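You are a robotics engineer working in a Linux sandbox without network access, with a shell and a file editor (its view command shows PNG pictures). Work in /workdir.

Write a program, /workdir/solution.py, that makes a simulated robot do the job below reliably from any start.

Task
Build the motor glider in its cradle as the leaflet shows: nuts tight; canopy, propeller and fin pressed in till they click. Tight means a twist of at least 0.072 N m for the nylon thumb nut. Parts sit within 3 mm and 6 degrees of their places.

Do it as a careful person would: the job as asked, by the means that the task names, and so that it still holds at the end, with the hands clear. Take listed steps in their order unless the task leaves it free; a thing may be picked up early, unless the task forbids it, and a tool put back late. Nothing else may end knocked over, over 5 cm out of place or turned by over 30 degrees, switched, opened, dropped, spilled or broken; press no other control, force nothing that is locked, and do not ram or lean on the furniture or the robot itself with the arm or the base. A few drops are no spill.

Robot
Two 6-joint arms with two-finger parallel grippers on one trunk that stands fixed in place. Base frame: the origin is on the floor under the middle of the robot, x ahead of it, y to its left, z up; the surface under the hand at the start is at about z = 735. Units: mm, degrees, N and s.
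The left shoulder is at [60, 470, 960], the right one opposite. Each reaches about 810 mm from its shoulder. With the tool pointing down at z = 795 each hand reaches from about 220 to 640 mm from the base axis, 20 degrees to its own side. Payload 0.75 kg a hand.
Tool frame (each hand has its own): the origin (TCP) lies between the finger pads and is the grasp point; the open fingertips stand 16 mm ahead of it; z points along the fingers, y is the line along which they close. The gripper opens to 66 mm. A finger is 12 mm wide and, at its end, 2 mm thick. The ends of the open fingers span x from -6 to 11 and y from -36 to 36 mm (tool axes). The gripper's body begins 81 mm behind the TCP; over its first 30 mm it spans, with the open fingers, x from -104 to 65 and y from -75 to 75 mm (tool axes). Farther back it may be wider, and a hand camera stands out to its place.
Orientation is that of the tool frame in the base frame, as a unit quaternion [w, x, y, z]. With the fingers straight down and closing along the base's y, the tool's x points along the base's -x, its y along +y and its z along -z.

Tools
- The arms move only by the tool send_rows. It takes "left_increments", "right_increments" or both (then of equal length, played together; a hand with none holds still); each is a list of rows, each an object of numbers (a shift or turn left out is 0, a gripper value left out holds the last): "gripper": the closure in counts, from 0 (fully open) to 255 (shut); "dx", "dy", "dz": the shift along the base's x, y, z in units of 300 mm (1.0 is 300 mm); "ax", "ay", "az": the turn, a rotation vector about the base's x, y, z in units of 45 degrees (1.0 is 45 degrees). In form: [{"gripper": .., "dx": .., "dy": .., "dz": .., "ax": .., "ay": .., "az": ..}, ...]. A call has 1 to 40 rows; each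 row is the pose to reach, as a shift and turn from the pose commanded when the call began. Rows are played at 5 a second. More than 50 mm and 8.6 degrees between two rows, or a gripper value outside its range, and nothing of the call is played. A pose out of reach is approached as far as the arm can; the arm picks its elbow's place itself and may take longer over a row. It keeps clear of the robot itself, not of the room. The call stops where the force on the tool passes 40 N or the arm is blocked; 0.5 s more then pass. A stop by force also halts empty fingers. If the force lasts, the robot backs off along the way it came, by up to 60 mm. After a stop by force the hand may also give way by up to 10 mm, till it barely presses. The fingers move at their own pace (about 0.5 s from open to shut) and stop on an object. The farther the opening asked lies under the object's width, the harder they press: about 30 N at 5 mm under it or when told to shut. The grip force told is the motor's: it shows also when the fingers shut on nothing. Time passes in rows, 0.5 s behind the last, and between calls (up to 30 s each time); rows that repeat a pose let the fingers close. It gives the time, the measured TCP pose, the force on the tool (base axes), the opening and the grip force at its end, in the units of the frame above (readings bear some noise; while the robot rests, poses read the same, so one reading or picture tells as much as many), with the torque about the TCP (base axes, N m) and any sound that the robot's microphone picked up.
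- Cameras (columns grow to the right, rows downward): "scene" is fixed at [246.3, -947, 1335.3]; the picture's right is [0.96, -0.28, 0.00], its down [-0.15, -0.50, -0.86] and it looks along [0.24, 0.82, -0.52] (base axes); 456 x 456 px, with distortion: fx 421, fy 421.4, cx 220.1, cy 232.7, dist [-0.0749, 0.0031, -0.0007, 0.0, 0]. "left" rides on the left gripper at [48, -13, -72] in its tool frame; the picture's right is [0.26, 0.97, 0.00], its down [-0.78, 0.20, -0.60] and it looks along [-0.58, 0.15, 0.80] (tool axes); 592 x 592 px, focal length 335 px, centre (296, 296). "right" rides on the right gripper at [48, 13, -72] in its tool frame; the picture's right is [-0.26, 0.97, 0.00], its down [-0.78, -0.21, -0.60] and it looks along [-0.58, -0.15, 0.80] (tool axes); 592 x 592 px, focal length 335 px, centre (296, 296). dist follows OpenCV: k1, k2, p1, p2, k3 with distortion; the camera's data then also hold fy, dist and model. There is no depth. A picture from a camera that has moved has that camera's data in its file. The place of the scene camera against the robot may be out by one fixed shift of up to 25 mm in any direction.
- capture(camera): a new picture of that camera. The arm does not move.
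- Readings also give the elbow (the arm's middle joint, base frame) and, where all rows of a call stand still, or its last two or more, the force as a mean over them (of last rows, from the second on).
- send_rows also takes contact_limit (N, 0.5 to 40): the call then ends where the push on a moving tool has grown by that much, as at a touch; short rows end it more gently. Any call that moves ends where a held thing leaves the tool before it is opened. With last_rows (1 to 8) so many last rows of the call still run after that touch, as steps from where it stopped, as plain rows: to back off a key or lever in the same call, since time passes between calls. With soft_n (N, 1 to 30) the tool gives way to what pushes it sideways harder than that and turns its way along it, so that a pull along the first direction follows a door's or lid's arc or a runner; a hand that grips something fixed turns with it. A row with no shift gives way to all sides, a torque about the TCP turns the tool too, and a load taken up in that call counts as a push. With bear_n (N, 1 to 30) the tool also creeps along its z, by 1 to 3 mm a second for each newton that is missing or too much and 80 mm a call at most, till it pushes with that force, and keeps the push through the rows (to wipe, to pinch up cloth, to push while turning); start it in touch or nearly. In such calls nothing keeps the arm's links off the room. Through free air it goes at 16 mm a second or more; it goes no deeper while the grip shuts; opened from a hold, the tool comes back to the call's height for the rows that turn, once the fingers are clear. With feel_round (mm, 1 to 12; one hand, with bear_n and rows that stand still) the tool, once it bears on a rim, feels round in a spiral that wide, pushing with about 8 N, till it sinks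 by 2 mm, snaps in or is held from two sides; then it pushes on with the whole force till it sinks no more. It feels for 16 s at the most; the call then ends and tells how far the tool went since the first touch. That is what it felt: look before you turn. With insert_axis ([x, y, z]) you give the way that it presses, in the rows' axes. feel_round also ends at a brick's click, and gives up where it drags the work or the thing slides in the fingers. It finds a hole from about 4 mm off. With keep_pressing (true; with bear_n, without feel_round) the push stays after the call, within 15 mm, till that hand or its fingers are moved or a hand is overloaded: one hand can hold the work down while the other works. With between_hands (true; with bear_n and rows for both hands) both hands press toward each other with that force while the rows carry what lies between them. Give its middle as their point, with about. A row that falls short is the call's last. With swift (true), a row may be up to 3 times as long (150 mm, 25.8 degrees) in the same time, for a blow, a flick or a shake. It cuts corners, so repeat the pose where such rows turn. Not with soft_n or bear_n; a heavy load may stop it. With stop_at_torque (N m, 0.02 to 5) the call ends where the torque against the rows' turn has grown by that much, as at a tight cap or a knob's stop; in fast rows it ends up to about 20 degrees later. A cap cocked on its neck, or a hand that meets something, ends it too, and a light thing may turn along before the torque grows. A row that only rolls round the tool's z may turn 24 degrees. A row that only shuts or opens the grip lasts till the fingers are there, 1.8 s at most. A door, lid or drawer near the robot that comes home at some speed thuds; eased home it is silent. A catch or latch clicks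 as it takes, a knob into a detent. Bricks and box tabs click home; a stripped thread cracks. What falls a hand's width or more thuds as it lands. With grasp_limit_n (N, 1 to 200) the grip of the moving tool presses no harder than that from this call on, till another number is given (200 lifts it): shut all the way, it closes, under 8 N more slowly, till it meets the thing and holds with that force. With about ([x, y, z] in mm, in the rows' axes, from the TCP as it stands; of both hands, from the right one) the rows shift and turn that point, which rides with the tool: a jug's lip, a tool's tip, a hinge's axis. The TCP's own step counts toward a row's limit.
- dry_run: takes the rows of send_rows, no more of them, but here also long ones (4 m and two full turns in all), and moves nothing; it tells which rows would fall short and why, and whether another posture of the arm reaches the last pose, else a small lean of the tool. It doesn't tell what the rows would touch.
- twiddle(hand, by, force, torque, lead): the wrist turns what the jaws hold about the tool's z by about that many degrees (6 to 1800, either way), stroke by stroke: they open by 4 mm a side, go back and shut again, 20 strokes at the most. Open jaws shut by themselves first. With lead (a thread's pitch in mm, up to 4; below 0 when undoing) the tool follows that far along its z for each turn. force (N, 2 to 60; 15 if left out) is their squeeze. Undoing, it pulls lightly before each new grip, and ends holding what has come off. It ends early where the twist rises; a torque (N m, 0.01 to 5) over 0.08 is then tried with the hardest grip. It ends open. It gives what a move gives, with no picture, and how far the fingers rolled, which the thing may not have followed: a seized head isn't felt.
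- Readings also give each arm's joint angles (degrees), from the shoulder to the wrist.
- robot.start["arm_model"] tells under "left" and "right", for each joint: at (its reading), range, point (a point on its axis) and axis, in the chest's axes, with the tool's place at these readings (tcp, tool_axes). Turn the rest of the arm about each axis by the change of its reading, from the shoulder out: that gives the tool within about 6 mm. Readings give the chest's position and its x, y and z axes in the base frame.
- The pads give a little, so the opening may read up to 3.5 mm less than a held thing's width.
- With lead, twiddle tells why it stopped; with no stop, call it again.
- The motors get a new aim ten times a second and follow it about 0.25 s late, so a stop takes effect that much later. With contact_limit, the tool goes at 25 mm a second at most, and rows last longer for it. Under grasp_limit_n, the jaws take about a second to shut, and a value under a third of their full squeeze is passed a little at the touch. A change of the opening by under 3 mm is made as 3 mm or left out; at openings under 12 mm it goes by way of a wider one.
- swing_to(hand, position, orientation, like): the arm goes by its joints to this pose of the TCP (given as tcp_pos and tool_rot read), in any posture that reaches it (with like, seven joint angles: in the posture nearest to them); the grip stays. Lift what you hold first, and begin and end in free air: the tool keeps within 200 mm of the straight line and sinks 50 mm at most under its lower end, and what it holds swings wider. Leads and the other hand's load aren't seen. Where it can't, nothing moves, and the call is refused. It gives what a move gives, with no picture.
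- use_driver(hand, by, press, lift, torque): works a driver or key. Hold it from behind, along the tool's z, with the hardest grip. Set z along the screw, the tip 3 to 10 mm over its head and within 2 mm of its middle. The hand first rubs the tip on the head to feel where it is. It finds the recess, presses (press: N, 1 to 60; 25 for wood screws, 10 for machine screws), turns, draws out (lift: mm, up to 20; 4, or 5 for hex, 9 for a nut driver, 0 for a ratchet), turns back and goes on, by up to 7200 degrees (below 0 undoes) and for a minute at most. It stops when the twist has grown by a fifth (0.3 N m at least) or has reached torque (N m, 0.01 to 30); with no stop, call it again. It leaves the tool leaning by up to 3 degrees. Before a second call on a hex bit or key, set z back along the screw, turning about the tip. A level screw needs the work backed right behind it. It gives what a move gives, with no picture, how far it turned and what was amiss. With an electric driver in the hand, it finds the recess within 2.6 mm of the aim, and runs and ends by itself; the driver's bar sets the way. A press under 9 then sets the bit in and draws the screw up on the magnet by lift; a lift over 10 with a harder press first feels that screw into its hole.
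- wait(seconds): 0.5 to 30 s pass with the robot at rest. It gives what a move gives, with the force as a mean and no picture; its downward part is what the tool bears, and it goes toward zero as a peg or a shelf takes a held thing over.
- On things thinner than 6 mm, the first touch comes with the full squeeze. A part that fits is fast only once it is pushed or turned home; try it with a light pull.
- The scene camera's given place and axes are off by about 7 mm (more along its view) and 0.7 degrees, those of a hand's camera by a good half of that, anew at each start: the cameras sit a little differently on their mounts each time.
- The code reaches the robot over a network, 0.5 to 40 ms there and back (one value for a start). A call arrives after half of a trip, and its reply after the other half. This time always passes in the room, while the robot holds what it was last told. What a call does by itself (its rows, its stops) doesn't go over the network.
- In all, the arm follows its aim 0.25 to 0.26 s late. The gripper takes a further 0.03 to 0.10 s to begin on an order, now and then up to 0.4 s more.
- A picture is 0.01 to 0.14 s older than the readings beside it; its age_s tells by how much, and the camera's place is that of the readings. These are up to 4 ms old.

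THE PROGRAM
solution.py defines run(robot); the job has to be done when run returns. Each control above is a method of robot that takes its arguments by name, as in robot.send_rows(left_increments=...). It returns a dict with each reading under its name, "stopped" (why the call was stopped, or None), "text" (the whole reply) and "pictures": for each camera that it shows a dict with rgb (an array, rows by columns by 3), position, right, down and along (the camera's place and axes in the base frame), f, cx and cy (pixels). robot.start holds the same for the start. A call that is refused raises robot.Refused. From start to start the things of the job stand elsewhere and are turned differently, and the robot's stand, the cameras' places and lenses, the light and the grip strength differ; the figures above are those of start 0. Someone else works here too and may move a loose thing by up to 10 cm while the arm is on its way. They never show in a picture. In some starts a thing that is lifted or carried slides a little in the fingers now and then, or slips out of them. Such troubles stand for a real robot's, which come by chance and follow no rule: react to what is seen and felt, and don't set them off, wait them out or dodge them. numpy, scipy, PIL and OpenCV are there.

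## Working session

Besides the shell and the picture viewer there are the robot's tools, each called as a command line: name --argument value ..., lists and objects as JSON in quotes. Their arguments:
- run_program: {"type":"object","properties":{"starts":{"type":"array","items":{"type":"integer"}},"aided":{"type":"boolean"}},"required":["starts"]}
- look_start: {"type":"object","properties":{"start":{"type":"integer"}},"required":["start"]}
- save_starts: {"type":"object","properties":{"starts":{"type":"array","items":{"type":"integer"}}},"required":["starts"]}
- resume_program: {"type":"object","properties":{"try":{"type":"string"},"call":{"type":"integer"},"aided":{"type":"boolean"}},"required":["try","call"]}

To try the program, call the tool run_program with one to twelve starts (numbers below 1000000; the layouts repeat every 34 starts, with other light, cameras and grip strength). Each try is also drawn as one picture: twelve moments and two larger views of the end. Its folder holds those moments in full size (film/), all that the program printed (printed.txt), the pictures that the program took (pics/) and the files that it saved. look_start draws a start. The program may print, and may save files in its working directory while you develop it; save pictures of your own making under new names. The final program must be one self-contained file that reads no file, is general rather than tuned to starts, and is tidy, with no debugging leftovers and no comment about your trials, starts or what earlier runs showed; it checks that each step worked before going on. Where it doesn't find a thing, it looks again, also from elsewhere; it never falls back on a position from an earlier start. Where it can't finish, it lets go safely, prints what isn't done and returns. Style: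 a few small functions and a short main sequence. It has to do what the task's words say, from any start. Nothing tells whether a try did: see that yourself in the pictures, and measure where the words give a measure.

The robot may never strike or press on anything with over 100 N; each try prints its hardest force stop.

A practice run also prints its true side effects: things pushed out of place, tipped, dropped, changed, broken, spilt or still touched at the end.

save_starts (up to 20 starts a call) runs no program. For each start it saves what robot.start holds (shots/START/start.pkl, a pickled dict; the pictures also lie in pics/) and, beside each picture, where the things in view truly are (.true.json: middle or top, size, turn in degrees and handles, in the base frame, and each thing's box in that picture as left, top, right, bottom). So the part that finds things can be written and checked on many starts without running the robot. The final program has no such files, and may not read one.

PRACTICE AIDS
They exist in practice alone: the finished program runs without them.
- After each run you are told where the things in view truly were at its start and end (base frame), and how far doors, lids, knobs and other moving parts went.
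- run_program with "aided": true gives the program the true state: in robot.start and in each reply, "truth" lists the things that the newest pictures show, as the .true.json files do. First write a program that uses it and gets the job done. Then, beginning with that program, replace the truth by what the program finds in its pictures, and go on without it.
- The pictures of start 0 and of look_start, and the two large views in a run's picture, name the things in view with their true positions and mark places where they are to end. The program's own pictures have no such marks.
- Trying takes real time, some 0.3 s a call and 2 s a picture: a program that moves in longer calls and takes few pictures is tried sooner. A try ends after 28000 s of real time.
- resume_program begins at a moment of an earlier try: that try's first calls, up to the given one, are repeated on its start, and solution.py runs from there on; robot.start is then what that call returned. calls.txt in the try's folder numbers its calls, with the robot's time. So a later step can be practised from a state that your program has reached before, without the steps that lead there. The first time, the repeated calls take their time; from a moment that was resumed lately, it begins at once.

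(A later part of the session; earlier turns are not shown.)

```bash
cd /workdir; cat src/g_find.py src/h_job.py src/i_main.py
```

```text
from f_plan import *  #DEV


# ---------------------------------------------------------------- finding and measuring

CELLS = corners(np.arange(-225, 351, 25), np.arange(-550, 551, 25), [3])
SQUARES = 49.5 * np.array([0 * X, X, -X, Y, -Y])


def screens(bench, arm, but=None):
    """What may hide a part from an arm's camera."""
    held = [] if arm.load in (None, but) else [(arm.load.shape, arm.tool @ arm.hold)]
    return bench.things(but) + [arm.hand] + held


def looking_at(arm, target, distance, azimuth, elevation):
    """The tool's pose with its camera that far from a target, looking down on it."""
    turn = rot(azimuth * Z) @ rot((elevation + 127) * Y)
    return pose(target - distance * rot(azimuth * Z) @ rot(elevation * Y) @ X - turn @ arm.mount[:3, 3], turn)


def find_bearings(bench, arm, count):
    """Looks at the board from several sides until the arm knows where it stands, and on which of the grid's squares."""
    side, landmarks, votes = np.array([1, 1 if arm.side == 'left' else -1, 1]), bench.landmarks(), []
    for target, azimuth, elevation, gap in 2 * [((-20, 120, 0), -45, 60, 66), ((0, 300, 0), 15, 70, 30), ((20, 330, 0), -10, 50, 66),
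                                                ((-60, 40, 0), -60, 70, 66), ((-80, 250, 0), -25, 75, 66)]:
        bench.travel(arm, looking_at(arm, side * target, 300, side[1] * azimuth, elevation), gap if arm.mount_quality else 66)
        picture = arm.capture()
        arm.find_fingers(picture)
        view = arm.look(picture, landmarks)
        if arm.located:
            votes.append([view.fit(landmarks, pose(shift), spread(1, 1, 0.1, 0.1, 0.1, 0.1), [arm.hand], (4, 2))[2] for shift in SQUARES])
            note('squares', votes[-1])  #DEV
        if len(votes) >= count:
            best, second = np.argsort(np.sum(votes, 0))[:-3:-1]
            if best == 0 and np.sum(votes, 0)[best] > np.sum(votes, 0)[second] + 30:
                return
            if best != 0:
                arm.board_moved(SQUARES[best], 0.1)
                votes = []
    raise Trouble('the board is not found')


def outlooks(bench):
    """Poses from which a hand can look round, each with the cells that its camera has in plain sight."""
    result = []
    for arm, waist, far, high, lean in itertools.product(bench.arms, range(-60, 61, 15), range(300, 651, 70), (-60, 20), (-20, 0, 20)):
        tool = arm.ends(arm.errors)[0] @ pose(turn=waist * Z) @ pose((far, 0, high), (180 - lean) * Y)
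        if -170 < tool[0, 3] < 230 and abs(tool[1, 3]) < 470 and strain(arm.joints_at(tool)) < 2:
            view = View.planned(tool @ arm.mount)
            pixels, away = view.project(CELLS), norm(CELLS - view.camera[:3, 3], axis=1)
            seen = view.inside(pixels, 35) & (away < 420)
            for shape, frame in bench.things()[:2] + [(fingers(66), tool)]:
                seen[seen] = view.depths(pixels[seen], shape, frame).min(0) > away[seen] - 12
            result.append((arm, tool, seen))
    return result


def search(bench, wanted):
    """Looks round until these parts are found, first near where they were last."""
    hope = np.where(np.all(np.abs(CELLS[:, :2]) < BOARD_HALF + 40, 1), 1.0, 0.2)
    for part in wanted:
        if part.lost_at is not None:
            hope += 20 * (norm((CELLS - part.lost_at)[:, :2], axis=1) < 120)
    choices = outlooks(bench)
    for attempt in range(16):
        if all(part.frame is not None for part in wanted):
            return
        arm, tool, seen = choices.pop(np.argmax([hope @ seen for _, _, seen in choices]))
        bench.travel(arm, tool, 66)
        spot_parts(bench, arm, arm.look())
        hope *= np.where(seen, 0.1, 1)
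    raise Trouble(f"not found: {', '.join(part.name for part in wanted if part.frame is None)}")


def measure(bench, arm, view, part):
    """Refines where a resting part is; tells whether it is there."""
    middle = apply(part.frame, part.shape.middle)
    frame, _, agree, expected = view.fit(part.shape, part.frame, spread(4, 4, 0.2, 0.3, 0.3, 8), screens(bench, arm, part), (12, 6, 3, 2), middle)
    note('measure', part.name, agree, expected, between(part.frame, frame, middle))  #DEV
    if agree > max(12, 0.55 * expected):
        part.frame = frame
        return True
    return False


def squashed(arm):
    """The shape of the held part; foam is narrower in the grip."""
    if not arm.load.foam:
        return arm.load.shape
    return arm.load.shape.at(np.diag([*(1 + (min((arm.gap + 1) / arm.width, 1) - 1) * arm.hold[1, :3].round() ** 2), 1]))


def measure_load(bench, arm, view, doubt, turns=((0, 0, 0),)):
    """Refines how a part sits in the fingers, in which it may have made one of some turns; searches farther where it has slipped."""
    tool, part, shape = arm.tool, arm.load, squashed(arm)
    pinch, others = apply(tool, PINCH), screens(bench, arm, part)
    guesses = [tool @ moved(arm.hold, np.r_[0, 0, 0, turn], PINCH) for turn in turns]
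    fits = [max((view.fit(shape, guess, turned(doubt, tool), others, (10, 5, 3, 2), pinch) for guess in guesses), key=quality)]
    arm.hold = inv(tool) @ (guesses[0] if len(turns) == 1 else fits[0][0])
    if quality(fits[0]) < 0.75:
        shifts = corners(np.arange(-9, 10, 1.5), [0], np.arange(-6, 10, 1.5))
        holds = [moved(arm.hold, np.r_[0, 0, 0, turn * Y], PINCH) for turn in range(-24, 25, 4)]
        scores = np.array([view.contrasts(shape, tool @ hold, shifts @ hold[:3, :3]) for hold in holds])
        turn, shift = np.unravel_index(scores.argmax(), scores.shape)
        fits.append(view.fit(shape, tool @ moved(holds[turn], shifts[shift]), turned(spread(2, 1, 2, 2, 4, 2), tool), others, (8, 5, 3, 2), pinch))
    frame, _, agree, expected = fits[-1] if quality(fits[-1]) > max(0.6, quality(fits[0]) + 0.15) else fits[0]
    note('load', part.name, [fit[2:] for fit in fits], between(arm.hold, inv(tool) @ frame, PINCH))  #DEV
    if agree > max(12, 0.45 * expected):
        arm.hold = inv(tool) @ frame


def measure_glider(bench, arm, view, point, slid, sunk):
    """Refines where the glider lies; it has a little play in its cradle and gives under a push."""
    others = [thing for thing in screens(bench, arm) if thing[0] is not bench.glider]
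    guess = moved(FUSELAGE_HOME, bench.fuselage[1, 3] * Y)
    frame, _, agree, expected = view.fit(bench.glider, guess, spread(0.7, slid, sunk, sunk / 4, 0.7, 0.2), others, (10, 5, 3, 2), point)
    note('glider', agree, expected, between(FUSELAGE_HOME, frame, point))  #DEV
    if agree > max(20, 0.5 * expected):
        bench.fuselage = frame


def is_seated(bench, arm, view, part):
    """Measures a part that has been let go, and tells whether it is in its seat."""
    middle = apply(part.frame, part.shape.middle)
    measure_glider(bench, arm, view, middle, 1.5, 0.3)
    seat = bench.fuselage @ part.seat
    fits = [view.fit(part.shape, guess, doubt, screens(bench, arm, part), (10, 5, 3, 2), middle)
            for guess, doubt in ((seat, spread(0.5, 0.5, 0.4, 1, 1, 1)), (part.frame, spread(2, 2, 2, 4, 4, 4)))]
    frame, _, agree, expected = fits[quality(fits[1]) > quality(fits[0]) + 0.08]
    miss = between(seat, frame, middle)
    note('seated', part.name, [fit[2:] for fit in fits], miss)  #DEV
    part.frame = frame if agree > max(12, 0.5 * expected) else None
    return part.frame is not None and norm(miss[:2]) < 2.2 and miss[2] < 2 and norm(miss[3:5] if len(part.twins) > 2 else miss[3:]) < 5
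from g_find import *  #DEV


# ---------------------------------------------------------------- taking and putting down

def rehearse(arm, goal, straight, way=Z):
    """Practises an approach short of its end, until the hand arrives on the mark."""
    for attempt in range(4):
        arm.close_in(goal, straight, way)
        miss = arm.miss(goal, apply(goal, PINCH))
        note('rehearsed', miss)  #DEV
        if norm(miss[:3]) < 2.5:
            break


def arrive(arm, goal, straight, way=Z):
    """Comes to a pose, again if the hand ends off the mark."""
    for attempt in range(6):
        arm.close_in(goal, straight, way)
        miss = arm.miss(goal, apply(goal, PINCH))
        note('arrived', miss, arm.force)  #DEV
        if norm(miss[:3]) < 1.6 + 0.4 * attempt:
            return
    raise Trouble('the hand does not get there')


def pick(bench, arm, part, grip, hold):
    """Takes a part off the table with the tool at a pose in the part's frame; it ends in the grip of that number."""
    width = part.widths[grip]
    pinch, points = apply(part.frame @ hold, PINCH), apply(part.frame, part.cloud)
    rise = points[norm((points - pinch)[:, :2], axis=1) < 45, 2].max() - pinch[2] + 6
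    bench.travel(arm, pose((rise + 10) * Z) @ part.frame @ hold @ pose(-25 * Z), bench.opening(part, part.frame, hold, width))
    for rehearsed in (False, True):
        if not measure(bench, arm, arm.look(), part):
            part.frame = None
            raise Trouble(f'the {part.name} is not where it was')
        if not rehearsed:
            rehearse(arm, pose((rise + 2) * Z) @ part.frame @ hold, rise)
    arrive(arm, part.frame @ hold, rise)
    arm.grip(0, part.squeeze)
    arm.step([np.zeros(6)] * 2)
    arm.load, arm.hold, arm.width = part, inv(arm.tool) @ part.frame, width
    note('gripped', arm.gap, arm.squeeze, width, between(hold, inv(arm.hold))[:3], arm.force)  #DEV
    if not arm.holds():
        raise Trouble(f'the {part.name} was missed')
    arm.hold[1, 3] -= apply(arm.hold @ hold, PINCH)[1]
    skew = rotvec(inv(part.grips[grip]) @ hold)
    measure_load(bench, arm, arm.look(), spread(2, 1, 1, 2, 1, 3), np.linspace(skew, 0 * skew, 1 + round(norm(skew) / 6)))
    arm.glide(pose((part.depth + 15) * Z) @ arm.tool)


def release(bench, arm):
    """Opens the fingers and draws them clear."""
    part = arm.load
    part.frame, arm.load = arm.tool @ arm.hold, None
    arm.grip(bench.opening(part, part.frame, inv(arm.hold), arm.width) or arm.width + 7)
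    arm.glide(pose(35 * Z) @ arm.tool)


def look_at_load(bench, arm, doubt):
    view = arm.look()
    if not arm.holds():
        raise Trouble(f'the {arm.load.name} has slipped out')
    measure_load(bench, arm, view, doubt)
    return view


def put_down(bench, arm, frame):
    """Sets the held part down on the board."""
    bench.travel(arm, pose(40 * Z) @ frame @ inv(arm.hold))
    look_at_load(bench, arm, spread(0.7, 0.3, 0.7, 0.3, 1, 0.3))
    goal = frame @ inv(arm.hold)
    rehearse(arm, pose(12 * Z) @ goal, 12)
    arm.close_in(pose(-Z) @ goal, 12)
    arm.push(goal, -Z, frame[:3, 3], 2)
    arm.relax()
    part = arm.load
    release(bench, arm)
    part.frame = moved(frame, (part.frame - frame)[:3, 3] * (1, 1, 0))


# ---------------------------------------------------------------- seating

def seat_at(bench, part, height):
    return bench.fuselage @ pose(part.way * height) @ part.seat


def holding(bench, arm, height):
    """The tool's pose with the held part that far out of its seat."""
    return seat_at(bench, arm.load, height) @ inv(arm.hold)


def offset(bench, arm):
    """How far the held part is out of its seat, and how far beside it."""
    shift = between(seat_at(bench, arm.load, 0), arm.tool @ arm.hold)[:3]
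    return shift @ arm.load.way, shift - shift @ arm.load.way * arm.load.way


def check_load(bench, arm, slid, sunk):
    """Measures the held part and the glider from where the hand is."""
    view = look_at_load(bench, arm, spread(0.7, 0.3, 0.7, 0.5, 2, 0.3))
    measure_glider(bench, arm, view, seat_at(bench, arm.load, arm.load.depth)[:3, 3], slid, sunk)
    note('offset', *offset(bench, arm), rotvec(arm.tool @ arm.hold @ inv(seat_at(bench, arm.load, 0))))  #DEV


def peephole(bench, arm):
    """A pose near the seat in which the held part hides little of it."""
    part, mouth, choices = arm.load, seat_at(bench, arm.load, arm.load.depth)[:3, 3], []
    for shift in ((0, 0, 25), (-30, 0, 25), (30, 0, 25), (0, -45, 30), (0, 45, 30), (0, 70, 25), (-65, 0, 25), (65, 0, 25)):
        tool = pose(shift) @ holding(bench, arm, part.depth + 5)
        view = View.planned(tool @ arm.mount)
        points, tangents, _ = view.samples(bench.glider, bench.fuselage, [(part.shape, tool @ arm.hold), (fingers(arm.gap), tool)])
        weights = 1 / (1 + (norm(apply(bench.fuselage, points) - mouth, axis=1) / 60) ** 2)
        free = room(bench.obstacles(), apply(tool @ arm.hold, part.cloud)) > 10
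        choices.append((min(*(weights @ tangents[:, :2] ** 2), 12) - norm(shift) / 15 + 100 * free - min(strain(arm.joints_at(tool)), 50), tool))
    return max(choices, key=lambda choice: choice[0])[1]


def hover(bench, arm):
    """Measures the seat, and brings the held part in front of it."""
    part = arm.load
    bench.travel(arm, peephole(bench, arm))
    check_load(bench, arm, 3, 0.3)
    tool = holding(bench, arm, 0)
    if room(bench.obstacles(), apply(tool, hand_cloud(arm.gap)[0])) < -2 or strain(arm.joints_at(tool), 6) == np.inf:
        raise Trouble(f'the {part.name} sits badly in the fingers')
    rehearse(arm, holding(bench, arm, part.depth + 7), 12, part.way)
    check_load(bench, arm, 0.3, 0.3)


def enter(bench, arm):
    """Offers the held part to its seat a few times; tells whether it went in instead of meeting the rim."""
    part, allowance = arm.load, np.zeros(3)
    height = part.depth - 7
    for attempt in range(6):
        arm.close_in(pose(allowance) @ holding(bench, arm, height), 12 - allowance @ part.way, part.way)
        out, aside = offset(bench, arm)
        note('peck', out - height, aside, arm.force)  #DEV
        allowance = 0.4 * aside + (out - height) * part.way
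        if out < height + 3 or attempt == 2:
            check_load(bench, arm, 1, 2)
            if offset(bench, arm)[0] < height + 3.5:
                return True
    return False


def poise(bench, arm):
    """Brings the held part exactly over its seat, to drop in when it is let go; tells whether it is there."""
    part, allowance = arm.load, np.zeros(3)
    for attempt in range(14):
        arm.close_in(pose(allowance) @ holding(bench, arm, part.depth + 0.5), 8)
        out, aside = offset(bench, arm)
        note('poise', out, aside, arm.force)  #DEV
        allowance = 0.4 * aside
        if norm(aside) < 0.5 + attempt / 25 and out < part.depth + 2:
            return True
    return False


def press(bench, arm):
    """Pushes the held part home, lightly or harder and harder until it clicks; tells whether it got there."""
    part, allowance, clicked = arm.load, np.zeros(3), False
    for force in np.arange(3, 27, 2.5) if part.clicks else [2]:
        clicked = bool(arm.push(pose(allowance) @ holding(bench, arm, 0), -force * part.way, seat_at(bench, part, 0)[:3, 3], 2).get('heard'))
        out, aside = offset(bench, arm)
        allowance -= 0.7 * aside
        note('push', force, out, aside, arm.force)  #DEV
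        if clicked or norm(aside) > 5:
            break
    arm.relax()
    return clicked if part.clicks else out < 2


def fingertip(point, lean, azimuth=0):
    """The pose of the shut fingers at a point, leaning away from the robot."""
    turn = rot(azimuth * Z) @ rot((180 - lean) * Y)
    return pose(point - turn @ PINCH, turn)


def touch(bench, arm, tool):
    """Brings the shut fingers down to a pose."""
    bench.travel(arm, pose(40 * Z) @ tool, 0)
    arm.look()
    rehearse(arm, pose(15 * Z) @ tool, 10)
    arm.close_in(tool, 15)


def handiest(bench, point):
    """The arm that comes down on a point most upright, and its pose there."""
    choices = []
    for arm, lean, skew in itertools.product(bench.arms, range(0, 36, 2), (0, -25, 25)):
        tool = fingertip(point, lean, arm.joints_at(fingertip(point, 0))[0] + skew)
        choices.append((lean + abs(skew) / 5 + 2 * strain(arm.joints_at(pose(20 * Z) @ tool)), arm, tool))
    return min(choices, key=lambda choice: choice[0])[1:]


def tamp(bench, part):
    """Presses on top of a part that lies in its seat, until it clicks if it is one that does; gives the arm and whether it did."""
    crown = apply(seat_at(bench, part, 0), part.crown)
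    arm, tool = handiest(bench, crown)
    touch(bench, arm, pose(Z) @ tool)
    for force in np.arange(5, 27, 3) if part.clicks else [4]:
        clicked = bool(arm.push(tool, -force * Z, crown, 2).get('heard'))
        note('tamp', force, arm.miss(tool, crown)[:3], arm.force)  #DEV
        if clicked or norm(arm.miss(tool, crown)[:2]) > 6:
            break
    withdraw(arm)
    return arm, clicked


def withdraw(arm):
    arm.relax()
    arm.glide(pose(40 * Z) @ arm.tool)


# ---------------------------------------------------------------- the board

HANDY, NEAREST, LONGEST_PULL = 430, 385, 150
MIDDLE_POST = [((-13, 0, 38), 20, 40)]
END_HOLDERS = [((-10, 379, 3), 20, 10), ((-13, 145, 38), 20, 40)], [((-25, -285, 3), 32, 10), ((96, -385, 3), 30, 20)]


def take_hold(bench, arm, handles):
    """Grips the first free one of some fixtures of the board, each a point with a width and a lean; tells whether it has."""
    for point, width, lean in handles:
        tool, (cloud, slack) = fingertip(np.array(point), lean), hand_cloud(width + 20)
        way = -tool[:3, 2]
        if room(bench.obstacles()[1:], apply(tool, cloud), slack) > 1:
            bench.travel(arm, pose(50 * way + 15 * Z) @ tool, width + 20)
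            arm.look()
            rehearse(arm, pose(25 * way) @ tool, 12, way)
            arrive(arm, tool, 25, way)
            arm.grip(0)
            note('handle', arm.side, arm.gap, arm.miss(tool, point))  #DEV
            if abs(arm.gap - width) < 4:
                return True
            arm.glide(pose(45 * way) @ arm.tool, width + 20)
    return False


def haul(bench, arms, stroke, force):
    """Slides the board with the hands that hold it, each giving that force along x, and finds it again."""
    starts, rows = [arm.tool for arm in arms], {}
    shares = (1 - np.cos(np.pi * np.clip(np.arange(-4, 36) / 28, 0, 1))) / 2
    efforts = np.interp(np.arange(40), (-1, 4, 32, 37), (0, force, force, 0))
    for arm, start in zip(arms, starts):
        path = [pose(share * stroke) @ start for share in shares]
        aims = [arm.pushing(tool, effort * X, apply(tool, PINCH)) for tool, effort in zip(path, efforts)]
        rows[arm.side + '_increments'] = as_rows([between(tool_for(arm.joints), tool_for(aim)) for aim in aims])
    reply = bench.robot.send_rows(**rows)
    for arm in arms:
        arm.read(reply)
    shift = np.mean([(arm.tool - start)[:3, 3] for arm, start in zip(arms, starts)], 0) * (1, 1, 0)
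    note('stroke', [between(start, arm.tool) for arm, start in zip(arms, starts)], arms[0].force)  #DEV
    for arm in bench.arms:
        arm.board_moved(shift)
    for arm in arms:
        arm.grip(arm.gap + 20)
        arm.glide(pose(-45 * arm.tool[:3, 2] + 10 * Z) @ arm.tool)
    for part in bench.parts:
        if part.frame is not None and apply(part.frame, part.cloud)[:, 2].min() < -3:
            part.frame, part.lost_at = None, part.frame[:3, 3] - shift
    for arm in bench.arms:
        find_bearings(bench, arm, 1)
    note('board', [arm.board[:3, 3] for arm in bench.arms], [heading(arm.board) for arm in bench.arms])  #DEV


def draw_board(bench, distance):
    """Draws the board nearer by the cradle's middle post."""
    arm = max(bench.arms, key=lambda arm: arm.joints_at(fingertip(MIDDLE_POST[0][0], 40))[2])
    for attempt in range(3):
        if bench.board_distance() > distance + 16 + 18 * (distance == HANDY) and take_hold(bench, arm, MIDDLE_POST):
            haul(bench, [arm], (distance - bench.board_distance()) * (X - 0.1 * np.sign(arm.shoulder[1]) * Y), -11)


def return_board(bench):
    """Pushes the board back to where it stood, by the holders near its ends."""
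    for attempt in range(3):
        stroke = (bench.board_home - bench.board_place()) * (1, 1, 0)
        if norm(stroke) < 20:
            return
        for arm in bench.arms:
            bench.park(arm)
        arms = [arm for arm, handles in zip(bench.arms, END_HOLDERS) if take_hold(bench, arm, handles)]
        if arms:
            haul(bench, arms, stroke, 12 * unit(stroke)[0] / len(arms))
    raise Trouble('the board is not back in its place')


def hold_board(bench, arm):
    """Presses the board down with the shut fingers, so that it stays put under a push from the side."""
    cloud, slack = hand_cloud(0)
    tools = [fingertip(point, lean) for point in corners(np.arange(-30, 91, 15), np.arange(-390, -239, 15), [0]) for lean in (0, 10, 20)]
    for tool in sorted(tools, key=lambda tool: strain(arm.joints_at(tool)) + 5 * tool[2, 2]):
        if room(bench.things(), apply(tool, cloud), slack) > 15:
            touch(bench, arm, tool)
            arm.push(tool, -25 * Z, apply(tool, PINCH))
            return


# ---------------------------------------------------------------- the nuts

def roll(arm, turns, gaps):
    """Rolls the wrist through angles from where it was last sent, with a gap between the fingers for each."""
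    axis = tool_for(arm.joints)[:3, 2]
    arm.step([np.r_[0, 0, 0, turn * axis] for turn in turns], gaps)


def straddle(bench, nut):
    """Brings the open fingers of the handier arm down round a nut on its stud; gives that arm."""
    centre = seat_at(bench, nut, 7)[:3, 3]
    arm, tool = handiest(bench, centre)
    tool = tool @ pose(1.2 * X)
    bench.travel(arm, pose(35 * Z) @ tool, 24)
    measure_glider(bench, arm, arm.look(), centre, 1, 0.3)
    tool = pose(seat_at(bench, nut, 7)[:3, 3] - centre) @ tool
    rehearse(arm, pose(12 * Z) @ tool, 12)
    arrive(arm, tool, 12)
    return arm


def resists(arm):
    """Twists the nut firmly from the wrist's middle position, and tells whether it holds out against that."""
    roll(arm, (-23, -46, -46, -46), (22, 22, 22, 10))
    twists = []
    for _ in range(2):
        roll(arm, (6, 12, 12), 10)
        twists.append(-arm.moment @ tool_for(arm.joints)[:3, 2])
    note('twist', twists, arm.gap, arm.squeeze)  #DEV
    roll(arm, (0, 22), (22, 22))
    return max(twists) > 0.11


def tighten(bench, nut):
    """Runs a nut down its stud with strokes of the wrist, until it has twice stood up to a firm twist."""
    arm, firm = straddle(bench, nut), 0
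    roll(arm, (17, 34), 22)
    for batch in range(24):
        roll(arm, 5 * [0, -23, -46, -68, -68, -46, -23, 0], 5 * (4 * [22] + 4 * [12 if firm else 13.6]))
        note('strokes', arm.gap, arm.squeeze, apply(arm.tool, PINCH), arm.force, arm.moment)  #DEV
        if not 14 < arm.gap < 19:
            break
        if batch > 7:
            firm = firm + 1 if resists(arm) else 0
        if firm == 2:
            break
    roll(arm, (0, 0, -17, -34), 24)
    arm.glide(pose(35 * Z) @ arm.tool)
    nut.seat[2, 3] = WING_TOP
    if firm < 2 or not is_seated(bench, arm, arm.look(), nut):
        raise Trouble('the nut is not tight')
from h_job import *  #DEV


# ---------------------------------------------------------------- the job

def carry(bench, part, aside=False):
    """Picks a part up. Gives the arm if its grip suits the seat; else puts the part where it can be taken better."""
    if part.frame is None:
        search(bench, [part])
    while not (plan := bench.plan(part, aside)):
        nearer = max(bench.board_distance() - 45, NEAREST, bench.board_home[0] - LONGEST_PULL)
        if nearer > bench.board_distance() - 16:
            raise Trouble(f'the {part.name} cannot be reached')
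        draw_board(bench, nearer)
    arm, grip, part.frame, take, goal, last = plan
    note('PLAN', part.name, arm.side, grip, last, angle((part.frame @ take)[:3, 2], -Z), angle((goal @ part.grips[grip])[:3, 2], -Z), goal[:3, 3])  #DEV
    pick(bench, arm, part, grip, take)
    if last and not aside:
        part.seat = pose(part.seat[:3, 3], (inv(bench.fuselage) @ goal)[:3, :3])
        return arm
    put_down(bench, arm, goal)
    return None


def seat(bench, arm):
    """Puts the held part in its seat and lets go; tells whether it is there."""
    part, other = arm.load, bench.arms[arm is bench.arms[0]]
    if part.way @ Z == 0:
        hold_board(bench, other)
    for attempt in range(3):
        hover(bench, arm)
        note('CP', 'over%d' % bench.parts.index(part))  #DEV
        if poise(bench, arm) if part.drops else enter(bench, arm) and press(bench, arm):
            break
        arm.glide(pose((part.depth + 10) * part.way) @ arm.tool)
    else:
        raise Trouble(f'the {part.name} does not go in')
    release(bench, arm)
    if other.aim is not None:
        withdraw(other)
    return is_seated(bench, arm, arm.look(), part)


def install(bench, part):
    for attempt in range(5):
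        arm = carry(bench, part)
        if arm:
            break
    if not arm or not seat(bench, arm):
        raise Trouble(f'the {part.name} is not in its seat')
    if part.name == 'nut':
        note('CP', 'on%d' % bench.parts.index(part))  #DEV
        tighten(bench, part)
    bench.set_done(part, True)
    note('CP', 'done%d' % bench.parts.index(part))  #DEV
```

```bash
cd /workdir/dev; cat harness.py x9.py x10.py x12.py; cat lg; cat ../solution.py; cat sv.py
```

```text
import sys,os,pickle,time,re
sys.path[:0]=['/workdir/src','/workdir/dev']
import numpy as np
np.set_printoptions(precision=2,suppress=True,linewidth=200)
import a_geom,d_arm,f_plan
from a_geom import *
S=dict(n=0,t=0,truth={},views=0,bench=None,tag='')
def fmt(a): return '%.2f'%a if isinstance(a,(float,np.floating)) else re.sub(r'\s+',' ',str(a))
def say(*a):
    if a[0]=='CP': return checkpoint(a[1])
    with open('log.txt','a') as f: f.write('%d %.0fs v%d '%(S['n'],S['t'],S['views']-1)+' '.join(map(fmt,a))+'\n')
a_geom.HOOKS[:]=[say]
class Logged:
    def __init__(s,r): s.r=r;s.start=r.start;s.Refused=r.Refused;s.keep(r.start)
    def keep(s,r):
        for t in r.get('truth') or []:
            old=[u for u in S['truth'].get(t['name'],[]) if norm(np.subtract(u['centre'],t['centre']))>15]
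            S['truth'][t['name']]=([t]+old)[:2 if 'nut' in t['name'] or 'servo' in t['name'] else 1]
    def __getattr__(s,name):
        def call(**k):
            r=getattr(s.r,name)(**k);S['n']+=1;S['t']=r.get('time',S['t']);s.keep(r)
            extra={a:b for a,b in r.items() if not a.startswith(('left','right','chest','time','text','stopped','pictures','truth','stops so','taken'))}
            if r.get('stopped') or extra: say('!!',r.get('stopped') or '',extra)
            if name!='capture':
                with open('calls.pkl','ab') as f: pickle.dump((S['n'],name,k,{a:b for a,b in r.items() if a not in('pictures','truth')}),f)
            return r
        return call
if not hasattr(d_arm.Arm,'look0'):
    d_arm.Arm.look0=d_arm.Arm.look
if not hasattr(d_arm.Arm,'calibrate0'): d_arm.Arm.calibrate0=d_arm.Arm.calibrate
def calibrate(self,camera,doubt):
    new=between(self.camera_at(self.errors),camera);self.calibrate0(camera,doubt);say('look',self.side[0],'new',new,'res',between(self.camera_at(self.errors),camera))
d_arm.Arm.calibrate=calibrate
def look(self,picture=None,landmarks=None):
    picture=picture or self.capture();v=self.look0(picture,landmarks);B=S['bench']
    if not self.located: say('look',self.side[0],'no grid')
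    dump(B,'v%03d.pkl'%S['views'],dict(pic=picture,camera=v.camera,side=self.side,truth=dict(S['truth'])));S['views']+=1
    return v
d_arm.Arm.look=look
def state(B):
    return dict(fuselage=B.fuselage,parts=[{k:v for k,v in p.__dict__.items() if k in('frame','done','sure','seat','lost_at')} for p in B.parts],
      arms=[{k:(B.parts.index(v) if k=='load' and v is not None else v) for k,v in a.__dict__.items() if k!='robot'} for a in B.arms],extra={k:v for k,v in B.__dict__.items() if k not in('arms','parts','fuselage','robot','glider')})
def dump(B,name,more={}):
    pickle.dump(dict(state=state(B),n=S['n'],**more),open(name,'wb'))
def restore(st,robot=None):
    B=f_plan.Bench.__new__(f_plan.Bench);B.parts=f_plan.kit();B.fuselage=st['fuselage'];B.arms=[];B.__dict__.update(st.get('extra',{}))
    for p,d in zip(B.parts,st['parts']): p.__dict__.update({k:v for k,v in d.items() if k!='seat' or 'seat2' in st.get('extra',{})})
    for d in st['arms']:
        a=d_arm.Arm.__new__(d_arm.Arm);a.aim=None;a.mount_quality=1;a.__dict__.update(d);a.robot=robot
        if a.load is not None: a.load=B.parts[a.load]
        if len(a.errors)==18:
            a.errors=np.r_[a.errors,np.zeros(6)];P=np.zeros((24,24));P[:18,:18]=a.error_doubt*4;P[18:,18:]=d_arm.SCATTER;a.error_doubt=P;a.looked_from=a.joints;a.ready=a.located=True
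        B.arms.append(a)
    B.robot=robot;B.glider=f_plan.assembled([p for p in B.parts if p.done])
    return B
def checkpoint(name): say('CHECKPOINT',name,S['n']);dump(S['bench'],'cp_%s.pkl'%name)
def begin(robot,resume=None,n=None):
    R=Logged(robot)
    if resume:
        d=pickle.load(open(resume,'rb'));B=restore(d['state'],R);S['n']=n or d['n']
        for a in B.arms:
            if a.side+'_tcp_pos' in robot.start: a.read(robot.start)
    else: B=f_plan.Bench(R)
    B.seat2=1;S['bench']=B;return R,B
def board():
    t=S['truth']['blue project board'][0];return pose((*t['centre'][:2],747),(0,0,(t['yaw']+180)%180-90))
def from_truth(B,only=None):
    b=inv(board())
    for name in('battery','receiver','servo','canopy','nut'):
        P=[p for p in B.parts if p.name==name and not p.done and (only is None or p is only)];T=[t for n,l in S['truth'].items() if name in n for t in l if t['centre'][2]<790]
        for p,t in zip(P,T): p.frame=b@pose((*t['centre'][:2],t['foot_top_z'][0]),(0,0,t['yaw']+90))
def truth(name):
    b=inv(board());return [(apply(b,t['centre']),t['yaw']+90+heading(b),t['tilt'],np.array(t['foot_top_z'])-747) for n,l in S['truth'].items() if name in n for t in l]
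def start_no(): return int(os.getcwd().split('start')[-1])
from harness import *
import i_main
from i_main import *
def search(B,parts):
    B.robot.capture(camera='scene');from_truth(B)
i_main.search=search
def wake(B):
    for arm in B.arms:
        p=B.robot.start['pictures'][arm.side];arm.find_fingers(p);arm.look(p,B.landmarks())
    for arm in B.arms: find_bearings(B,arm,3)
def tell(B):
    B.robot.capture(camera='scene');say('TRUTH',[(n.split()[-1][:4],np.round(t[0]).astype(int).tolist(),int(t[1]),t[2]) for n in('fuselage','batt','rece','servo','canopy','prop','tailpl','fin','wing','nut') for t in truth(n)])
def survey(B,n):
    hope=np.where(np.all(np.abs(CELLS[:, :2]) < BOARD_HALF + 40, 1), 1.0, 0.2);C=outlooks(B);S['truth'].clear();B.robot.capture(camera='scene')
    for i in range(n):
        arm,tool,seen=C.pop(np.argmax([hope@s for _,_,s in C]));hope*=np.where(seen,.1,1);B.travel(arm,tool,66);arm.look();say('survey',i)
    from_truth(B)
def run(robot):
    k=start_no();R,B=begin(robot)
    try:
        wake(B);B.board_home=B.board_distance();checkpoint('seen')
        slide_board(B,HANDY,-1);checkpoint('pulled');survey(B,8);say(S['truth']['blue project board'][0]);checkpoint('found')
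        for i in PLAN[k]:
            if i==8:
                for nut in B.parts[9:]:
                    for _ in range(3):
                        if B.parts.index(nut) in PLAN[k] and not B.stays_in_reach(nut): carry(B,nut,True)
            install(B,B.parts[i]);tell(B)
        if 8 not in PLAN[k]: slide_board(B,B.board_home,1);tell(B);say(S['truth']['blue project board'][0])
    except Trouble as t: say('TROUBLE',t);print('TROUBLE',t)
PLAN={9:(8,9),15:(8,10),16:(8,9),18:(6,7),22:(6,7),25:(6,7),30:(6,7),20:(4,5),28:(4,5),5:(4,5),19:(0,1,2),29:(2,3,1)}
from harness import *
import i_main,h_job
from i_main import *
from x9 import wake,tell
def search(B,parts):
    B.robot.capture(camera='scene');from_truth(B)
i_main.search=search
def tr(B,*names):
    B.robot.capture(camera='scene');say('TR',[(n,t[0].round(1).tolist(),round(t[1],1),t[2],t[3].tolist()) for n in names for t in truth(n)])
def release(bench,arm):
    part=arm.load;tr(bench,'fuselage',part.name);arm.look()
    part.frame, arm.load = arm.tool @ arm.hold, None
    arm.grip(bench.opening(part, part.frame, inv(arm.hold), arm.width) or arm.width + 7)
    tr(bench,'fuselage',part.name);arm.look();say('pinch',apply(arm.tool,PINCH),arm.gap)
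    arm.glide(pose(35 * Z) @ arm.tool);tr(bench,'fuselage',part.name)
i_main.release=release
TP={34:(12,0),40:(12,47),54:(8,47),57:(16,47)}
PLAN={34:(6,7),40:(6,7),54:(6,7),57:(6,7),68:(4,5),74:(4,5),88:(4,5),37:(8,9),42:(8,10),59:(8,),43:(2,3),35:(0,1)}
def run(robot):
    k=start_no();R,B=begin(robot)
    if k in TP:
        p=B.parts[6];p.clasp=TP[k][1];p.grips[:5,0,3]+=TP[k][0]-12
    try:
        wake(B);B.board_home=B.board_distance();checkpoint('seen');tell(B)
        draw_board(B,HANDY);checkpoint('pulled');S['truth'].clear();search(B,0);say(S['truth']['blue project board'][0]);tell(B)
        for i in PLAN[k]:
            if i==8:
                for nut in B.parts[9:]:
                    for _ in range(3):
                        if B.parts.index(nut) in PLAN[k] and not B.stays_in_reach(nut): carry(B,nut,True)
            install(B,B.parts[i]);tell(B)
        return_board(B);tell(B);say(S['truth']['blue project board'][0])
    except Trouble as t: say('TROUBLE',t);print('TROUBLE',t)
from harness import *
import i_main,h_job
from i_main import *
from x9 import wake,tell
import x10
from x10 import tr
def search(B,parts):
    S['truth'].clear();B.robot.capture(camera='scene');from_truth(B)
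i_main.search=search
db=h_job.draw_board
def draw(B,d):
    db(B,d);search(B,0)
i_main.draw_board=draw
def rollof(B,tag):
    B.robot.capture(camera='scene');t=[t for t in truth('glider prop')][0];h=(t[3][1]-t[3][0])/2
    say('ROLL',tag,round(np.degrees(np.arcsin(min(h/55.5,1)))-13.5,1),t[0].round(1),t[3])
def proptest(B,variants):
    p=B.parts[5];arm=B.arms[0]
    for y,z,lean,gap,force in variants:
        p.frame=p.home;hold=[g[0] for g in pinches((0,y,z),X,26,[lean])];hold=min(hold,key=lambda h:strain(arm.joints_at(p.frame@h))+1e-3*np.random.rand()) if 0 else hold[1]
        say('VARIANT',y,z,lean,gap,force,(p.frame@hold)[:3,2],strain(arm.joints_at(p.frame@hold)),room([(p.shape,inv(hold))],hand_cloud(gap)[0]))
        B.travel(arm,pose(30*Z)@p.frame@hold@pose(-25*Z),gap);measure(B,arm,arm.look(),p);rehearse(arm,pose(22*Z)@p.frame@hold,20);rollof(B,'before')
        arrive(arm,p.frame@hold,20);rollof(B,'arrived');arm.grip(0,force);arm.step([np.zeros(6)]*2);rollof(B,'gripped %.1f %.1f'%(arm.gap,arm.squeeze));arm.look()
        if force<200: arm.grip(0);arm.step([np.zeros(6)]*2);rollof(B,'hard %.1f'%arm.gap)
        arm.grip(gap);arm.glide(pose(35*Z)@arm.tool);rollof(B,'left')
V={102:[(16,-1,-5,48,200),(16,-1,-5,48,5),(19,-1,-15,48,200),(16,-1,-20,34,200)],108:[(19,-1,-15,48,5),(16,-4,-15,48,200),(16,0,-15,48,200),(16,-1,-5,48,200)],
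   122:[(16,-1,-25,48,200),(16,-1,15,48,200),(16,-1,-5,48,200),(20,-1,-5,48,200)]}
WI={37:7,42:5,59:10,43:7,44:4}
PLAN={37:(8,9),42:(8,10),59:(8,9),43:(8,10),44:(8,9),45:(5,6),68:(4,),46:(5,6)}
def run(robot):
    k=start_no();R,B=begin(robot)
    if k in WI: B.parts[8].squeeze=WI[k]
    try:
        wake(B);B.board_home=B.board_place();checkpoint('seen')
        if k in V: search(B,0);return proptest(B,V[k])
        draw(B,HANDY);checkpoint('pulled');say(S['truth']['blue project board'][0]);tell(B)
        if k==68:
            h_job.press0=h_job.press
            def press(bench,arm):
                arm.load.clicks=False;r=h_job.press0(bench,arm);arm.load.clicks=True;return True
            i_main.press=press
        for i in PLAN[k]:
            if i==8:
                for nut in B.parts[9:]:
                    for _ in range(3):
                        if B.parts.index(nut) in PLAN[k] and not B.stays_in_reach(nut): carry(B,nut,True)
            try: install(B,B.parts[i])
            except Trouble as t:
                say('TROUBLE',t)
                if i!=5: raise
                B.set_done(B.parts[i],True)
            tell(B)
        if k==68: say(tamp(B,B.parts[4])[1]);tell(B)
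        if 8 not in PLAN[k]: return_board(B);tell(B);say(S['truth']['blue project board'][0])
    except Trouble as t: say('TROUBLE',t);print('TROUBLE',t)
#!/bin/bash
# usage: lg RUNPREFIX_start [from-line] ; prints the log without look lines
d=$(ls -d /workdir/runs/$1* | head -1); grep -v ' look . new' $d/log.txt | grep -v -E ' (spare|mount|fingers) ' | cut -d' ' -f1,3- | sed 's/array//g; s/np.float64//g' | tail -n ${2:-200} | cut -c1-${W:-150}
import sys;sys.path[:0]=['/workdir/src','/workdir/dev'];sys.dont_write_bytecode=True
from x12 import run
"""sv.py run v1 v2 ...: draws logged views with the model edges (state of the next view's dump if it exists)"""
from dv import *
from harness import restore
from h_job import *
def rd(r): return sorted(glob.glob(f'/workdir/runs/{r}*'))[0]
def load(r,i):
    d=pickle.load(open(rd(r)+'/v%03d.pkl'%i,'rb'));B=restore(d['state']);arm=B.arms[d['side']=='right'];return B,arm,View(d['pic'],d['camera']),d
if __name__=='__main__':
    ims=[];A=sys.argv[2:];size=int(A.pop(0)[1:]) if A[0][0]=='s' else 592
    for a in A:
        i,*f=a.split(':');B,arm,v,d=load(sys.argv[1],int(i));items=[(FUSELAGE,FUSELAGE_HOME if 'h' in f else B.fuselage),arm.hand]+[((squashed(arm),arm.tool@arm.hold) if p is arm.load else (p.shape,p.frame)) for p in B.parts if p.frame is not None]
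        box=None
        for z in f:
            if z.isdigit(): w=int(z);c=v.project(apply(arm.tool,PINCH+(0,0,8)));x0,y0=np.clip(c-w/2,0,592-w).astype(int);box=(x0,y0,w,w)
        ims.append(lab(draw(v,[] if 'n' in f else items,box=box or (0,0,592,592),size=size,gam=.8),a))
    n=min(len(ims),max(1,1500//size));ims+=[0*ims[0]]*(-len(ims)%n)
    cv2.imwrite('/workdir/pics/m.png',np.vstack([np.hstack(ims[i:i+n]) for i in range(0,len(ims),n)]))
```

```bash
cd /workdir; W=200 dev/lg 044_start68 60
```

```text
56 v18 squares [157, 74, 121, 38, 55]
56 v18 board [([391.75, -65.19, 751.34]), ([382.77, -59.62, 746.17])] [(0.26514948813187056), (0.6461640472681092)]
57 v18 PLAN canopy left 105 True 25.00 25.00 [ 15. 123.3 64. ]
59 v19 measure canopy 146 167 [-0.12 -0.76 0.03 -0.08 -0. -0.13]
60 v19 rehearsed [ 3.41 -0.25 5.25 -0.27 -0.29 0.58]
61 v19 rehearsed [ 0.1 -0.47 1. -0.42 -0.05 0.03]
62 v20 measure canopy 166 190 [-0. 0.01 0.04 -0.14 -0.07 0.01]
63 v20 arrived [-2.44 1.95 -3.16 0.33 0.43 0. ] [-3. 2.4 1.1]
64 v20 arrived [-0.27 0.64 -1.87 0.22 -0.08 -0.14] [-3.3 3.2 1.7]
66 v20 gripped 44.80 21.30 42 [ 0.09 -0.65 -2.23] [-0.3 1.4 0.8]
67 v21 load canopy [(161, 203)] [ 0. -0. 0. 0. 0. 0.]
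70 v22 load canopy [(187, 202)] [ 0.52 0.29 -0.75 0.22 2.42 0.17]
70 v22 glider 92 96 [ 0.7 0.21 -0.02 -0.01 -0.19 -0.05]
70 v22 offset 66.81 [ 2.05 -48.7 0. ] [-1.96 -2.11 0.37]
71 v22 rehearsed [ 0.34 0.97 2.09 -0.25 0.18 0.09]
72 v23 load canopy [(191, 202)] [-0.15 0.07 0.2 0.18 0.16 0.05]
72 v23 glider 36 40 [ 0.52 0.24 0.02 0. -0.24 -0.04]
72 v23 offset 25.07 [0.18 0.76 0. ] [-0.36 -0.03 0.16]
72 v23 CHECKPOINT over4 72
73 v23 peck -0.12 [ 0.48 -0.18 0. ] [-1.3 -0.1 0.4]
74 v24 load canopy [(192, 203)] [-0.05 -0.01 0.06 0.12 0.08 0.05]
74 v24 glider 44 49 [ 0.75 0.05 -0.11 0.02 -0.26 -0.06]
74 v24 offset 9.04 [0.4 0.1 0. ] [0.04 0.01 0.22]
75 v24 push 2 1.73 [ 0.16 -1.08 0. ] [-0.9 0.9 4.4]
77 v24 TR [('fuselage', [16.0, -4.0, 68.0], (0.0), 0, [36.0, 100.0]), ('canopy', [16.0, 122.0, 78.0], (0.0), 0, [65.0, 90.0])]
80 v25 TR [('fuselage', [16.0, -4.0, 68.0], (0.0), 0, [36.0, 100.0]), ('canopy', [15.0, 123.0, 78.0], (3.0), 0, [65.0, 90.0])]
81 v26 pinch [ 16.25 139.81 68.86] 63.70
83 v26 TR [('fuselage', [16.0, -4.0, 68.0], (0.0), 0, [36.0, 100.0]), ('canopy', [15.0, 123.0, 78.0], (3.0), 0, [65.0, 90.0])]
84 v27 glider 50 55 [ 0.68 -0.34 -0.03 -0. -0.17 -0.03]
84 v27 seated canopy [(181, 197), (183, 199)] [-0.6 -0.28 1.09 -0.04 -0.61 2.27]
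84 v27 CHECKPOINT done4 84
85 v27 TRUTH [('fuse', [16, -4, 68], 0, 0), ('batt', [14, 260, 10], 157, 0), ('rece', [142, 419, 10], 170, 0), ('serv', [-99, -325, 13], 188, 0), ('serv', [-50, -437, 13], 214, 0), ('cano', [15, 123, 
89 v28 rehearsed [ 2.64 -1.81 5.57 -0.76 -0.32 -0.31]
90 v28 rehearsed [-0.42 0.73 -1.58 0.26 -0.07 -0.31]
92 v28 tamp 5 [ 1.12 -0.47 -0.23] [ 1.9 -2.2 10.6]
93 v28 !!  {'heard': 'snap'}
93 v28 tamp 8 [ 1.05 -0.19 -1.34] [ 3.6 -1.8 11.8]
95 v28 True
96 v28 TRUTH [('fuse', [16, -4, 68], 0, 0), ('batt', [14, 260, 10], 157, 0), ('rece', [142, 419, 10], 170, 0), ('serv', [-99, -325, 13], 188, 0), ('serv', [-50, -437, 13], 214, 0), ('cano', [15, 123, 
101 v29 rehearsed [-1.78 1.72 0.81 0.2 0.17 -0.26]
102 v29 rehearsed [ 0.05 0.38 0.73 -0.14 0.06 -0.01]
103 v29 arrived [ 0.32 0.02 -0.42 0.15 -0.09 0.21] [-1. 1.7 0.7]
104 v29 handle left 20.00 [ 0.63 0.09 -0.52 0.04 -0.09 0.18]
105 v29 stroke [([83.39, 15.03, -0.79, 0.47, -0.03, 3.2 ])] [-1.5 8.3 2.3]
109 v29 look l no grid
111 v31 squares [143, 49, 63, 111, 41]
113 v32 squares [213, 7, 14, 137, 160]
113 v32 board [([458.29, -50.4 , 752.07]), ([448.19, -44.08, 746.09])] [(-5.0377592564204265), (-4.616324191698079)]
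118 v33 rehearsed [-0.86 1.49 1.31 0.05 -0.21 -0.14]
119 v33 arrived [-0.87 0.68 -0.65 0.15 0.39 -0.09] [-0.9 1. 1.9]
120 v33 handle left 20.00 [-0.64 0.2 -0.85 0.15 0.39 -0.09]
121 v33 stroke [([ 3.6 , -2.61, -1.84, 1.25, 0.06, 2.27])] [-10. 14.2 8.5]
125 v33 look l no grid
127 v35 squares [146, 51, 68, 106, 40]
129 v35 look r no grid
131 v37 squares [127, 44, 58, 49, 111]
133 v38 squares [156, 73, 120, 39, 53]
133 v38 board [([459.6 , -52.48, 753.18]), ([449.97, -46.28, 745.8 ])] [(-5.174788575605033), (-4.741452132440364)]
134 v38 TRUTH [('fuse', [15, -4, 68], 0, 0), ('batt', [13, 259, 10], 157, 0), ('rece', [144, 417, 10], 170, 0), ('serv', [-103, -325, 13], 188, 0), ('serv', [-54, -436, 13], 213, 0), ('cano', [16, 123
134 v38 {'name': 'blue project board', 'centre': [457.0, -52.0, 771.0], 'size': [900.0, 390.0, 72.0], 'yaw': -95.0, 'tilt': 0, 'foot_top_z': [735.0, 807.0]}
```

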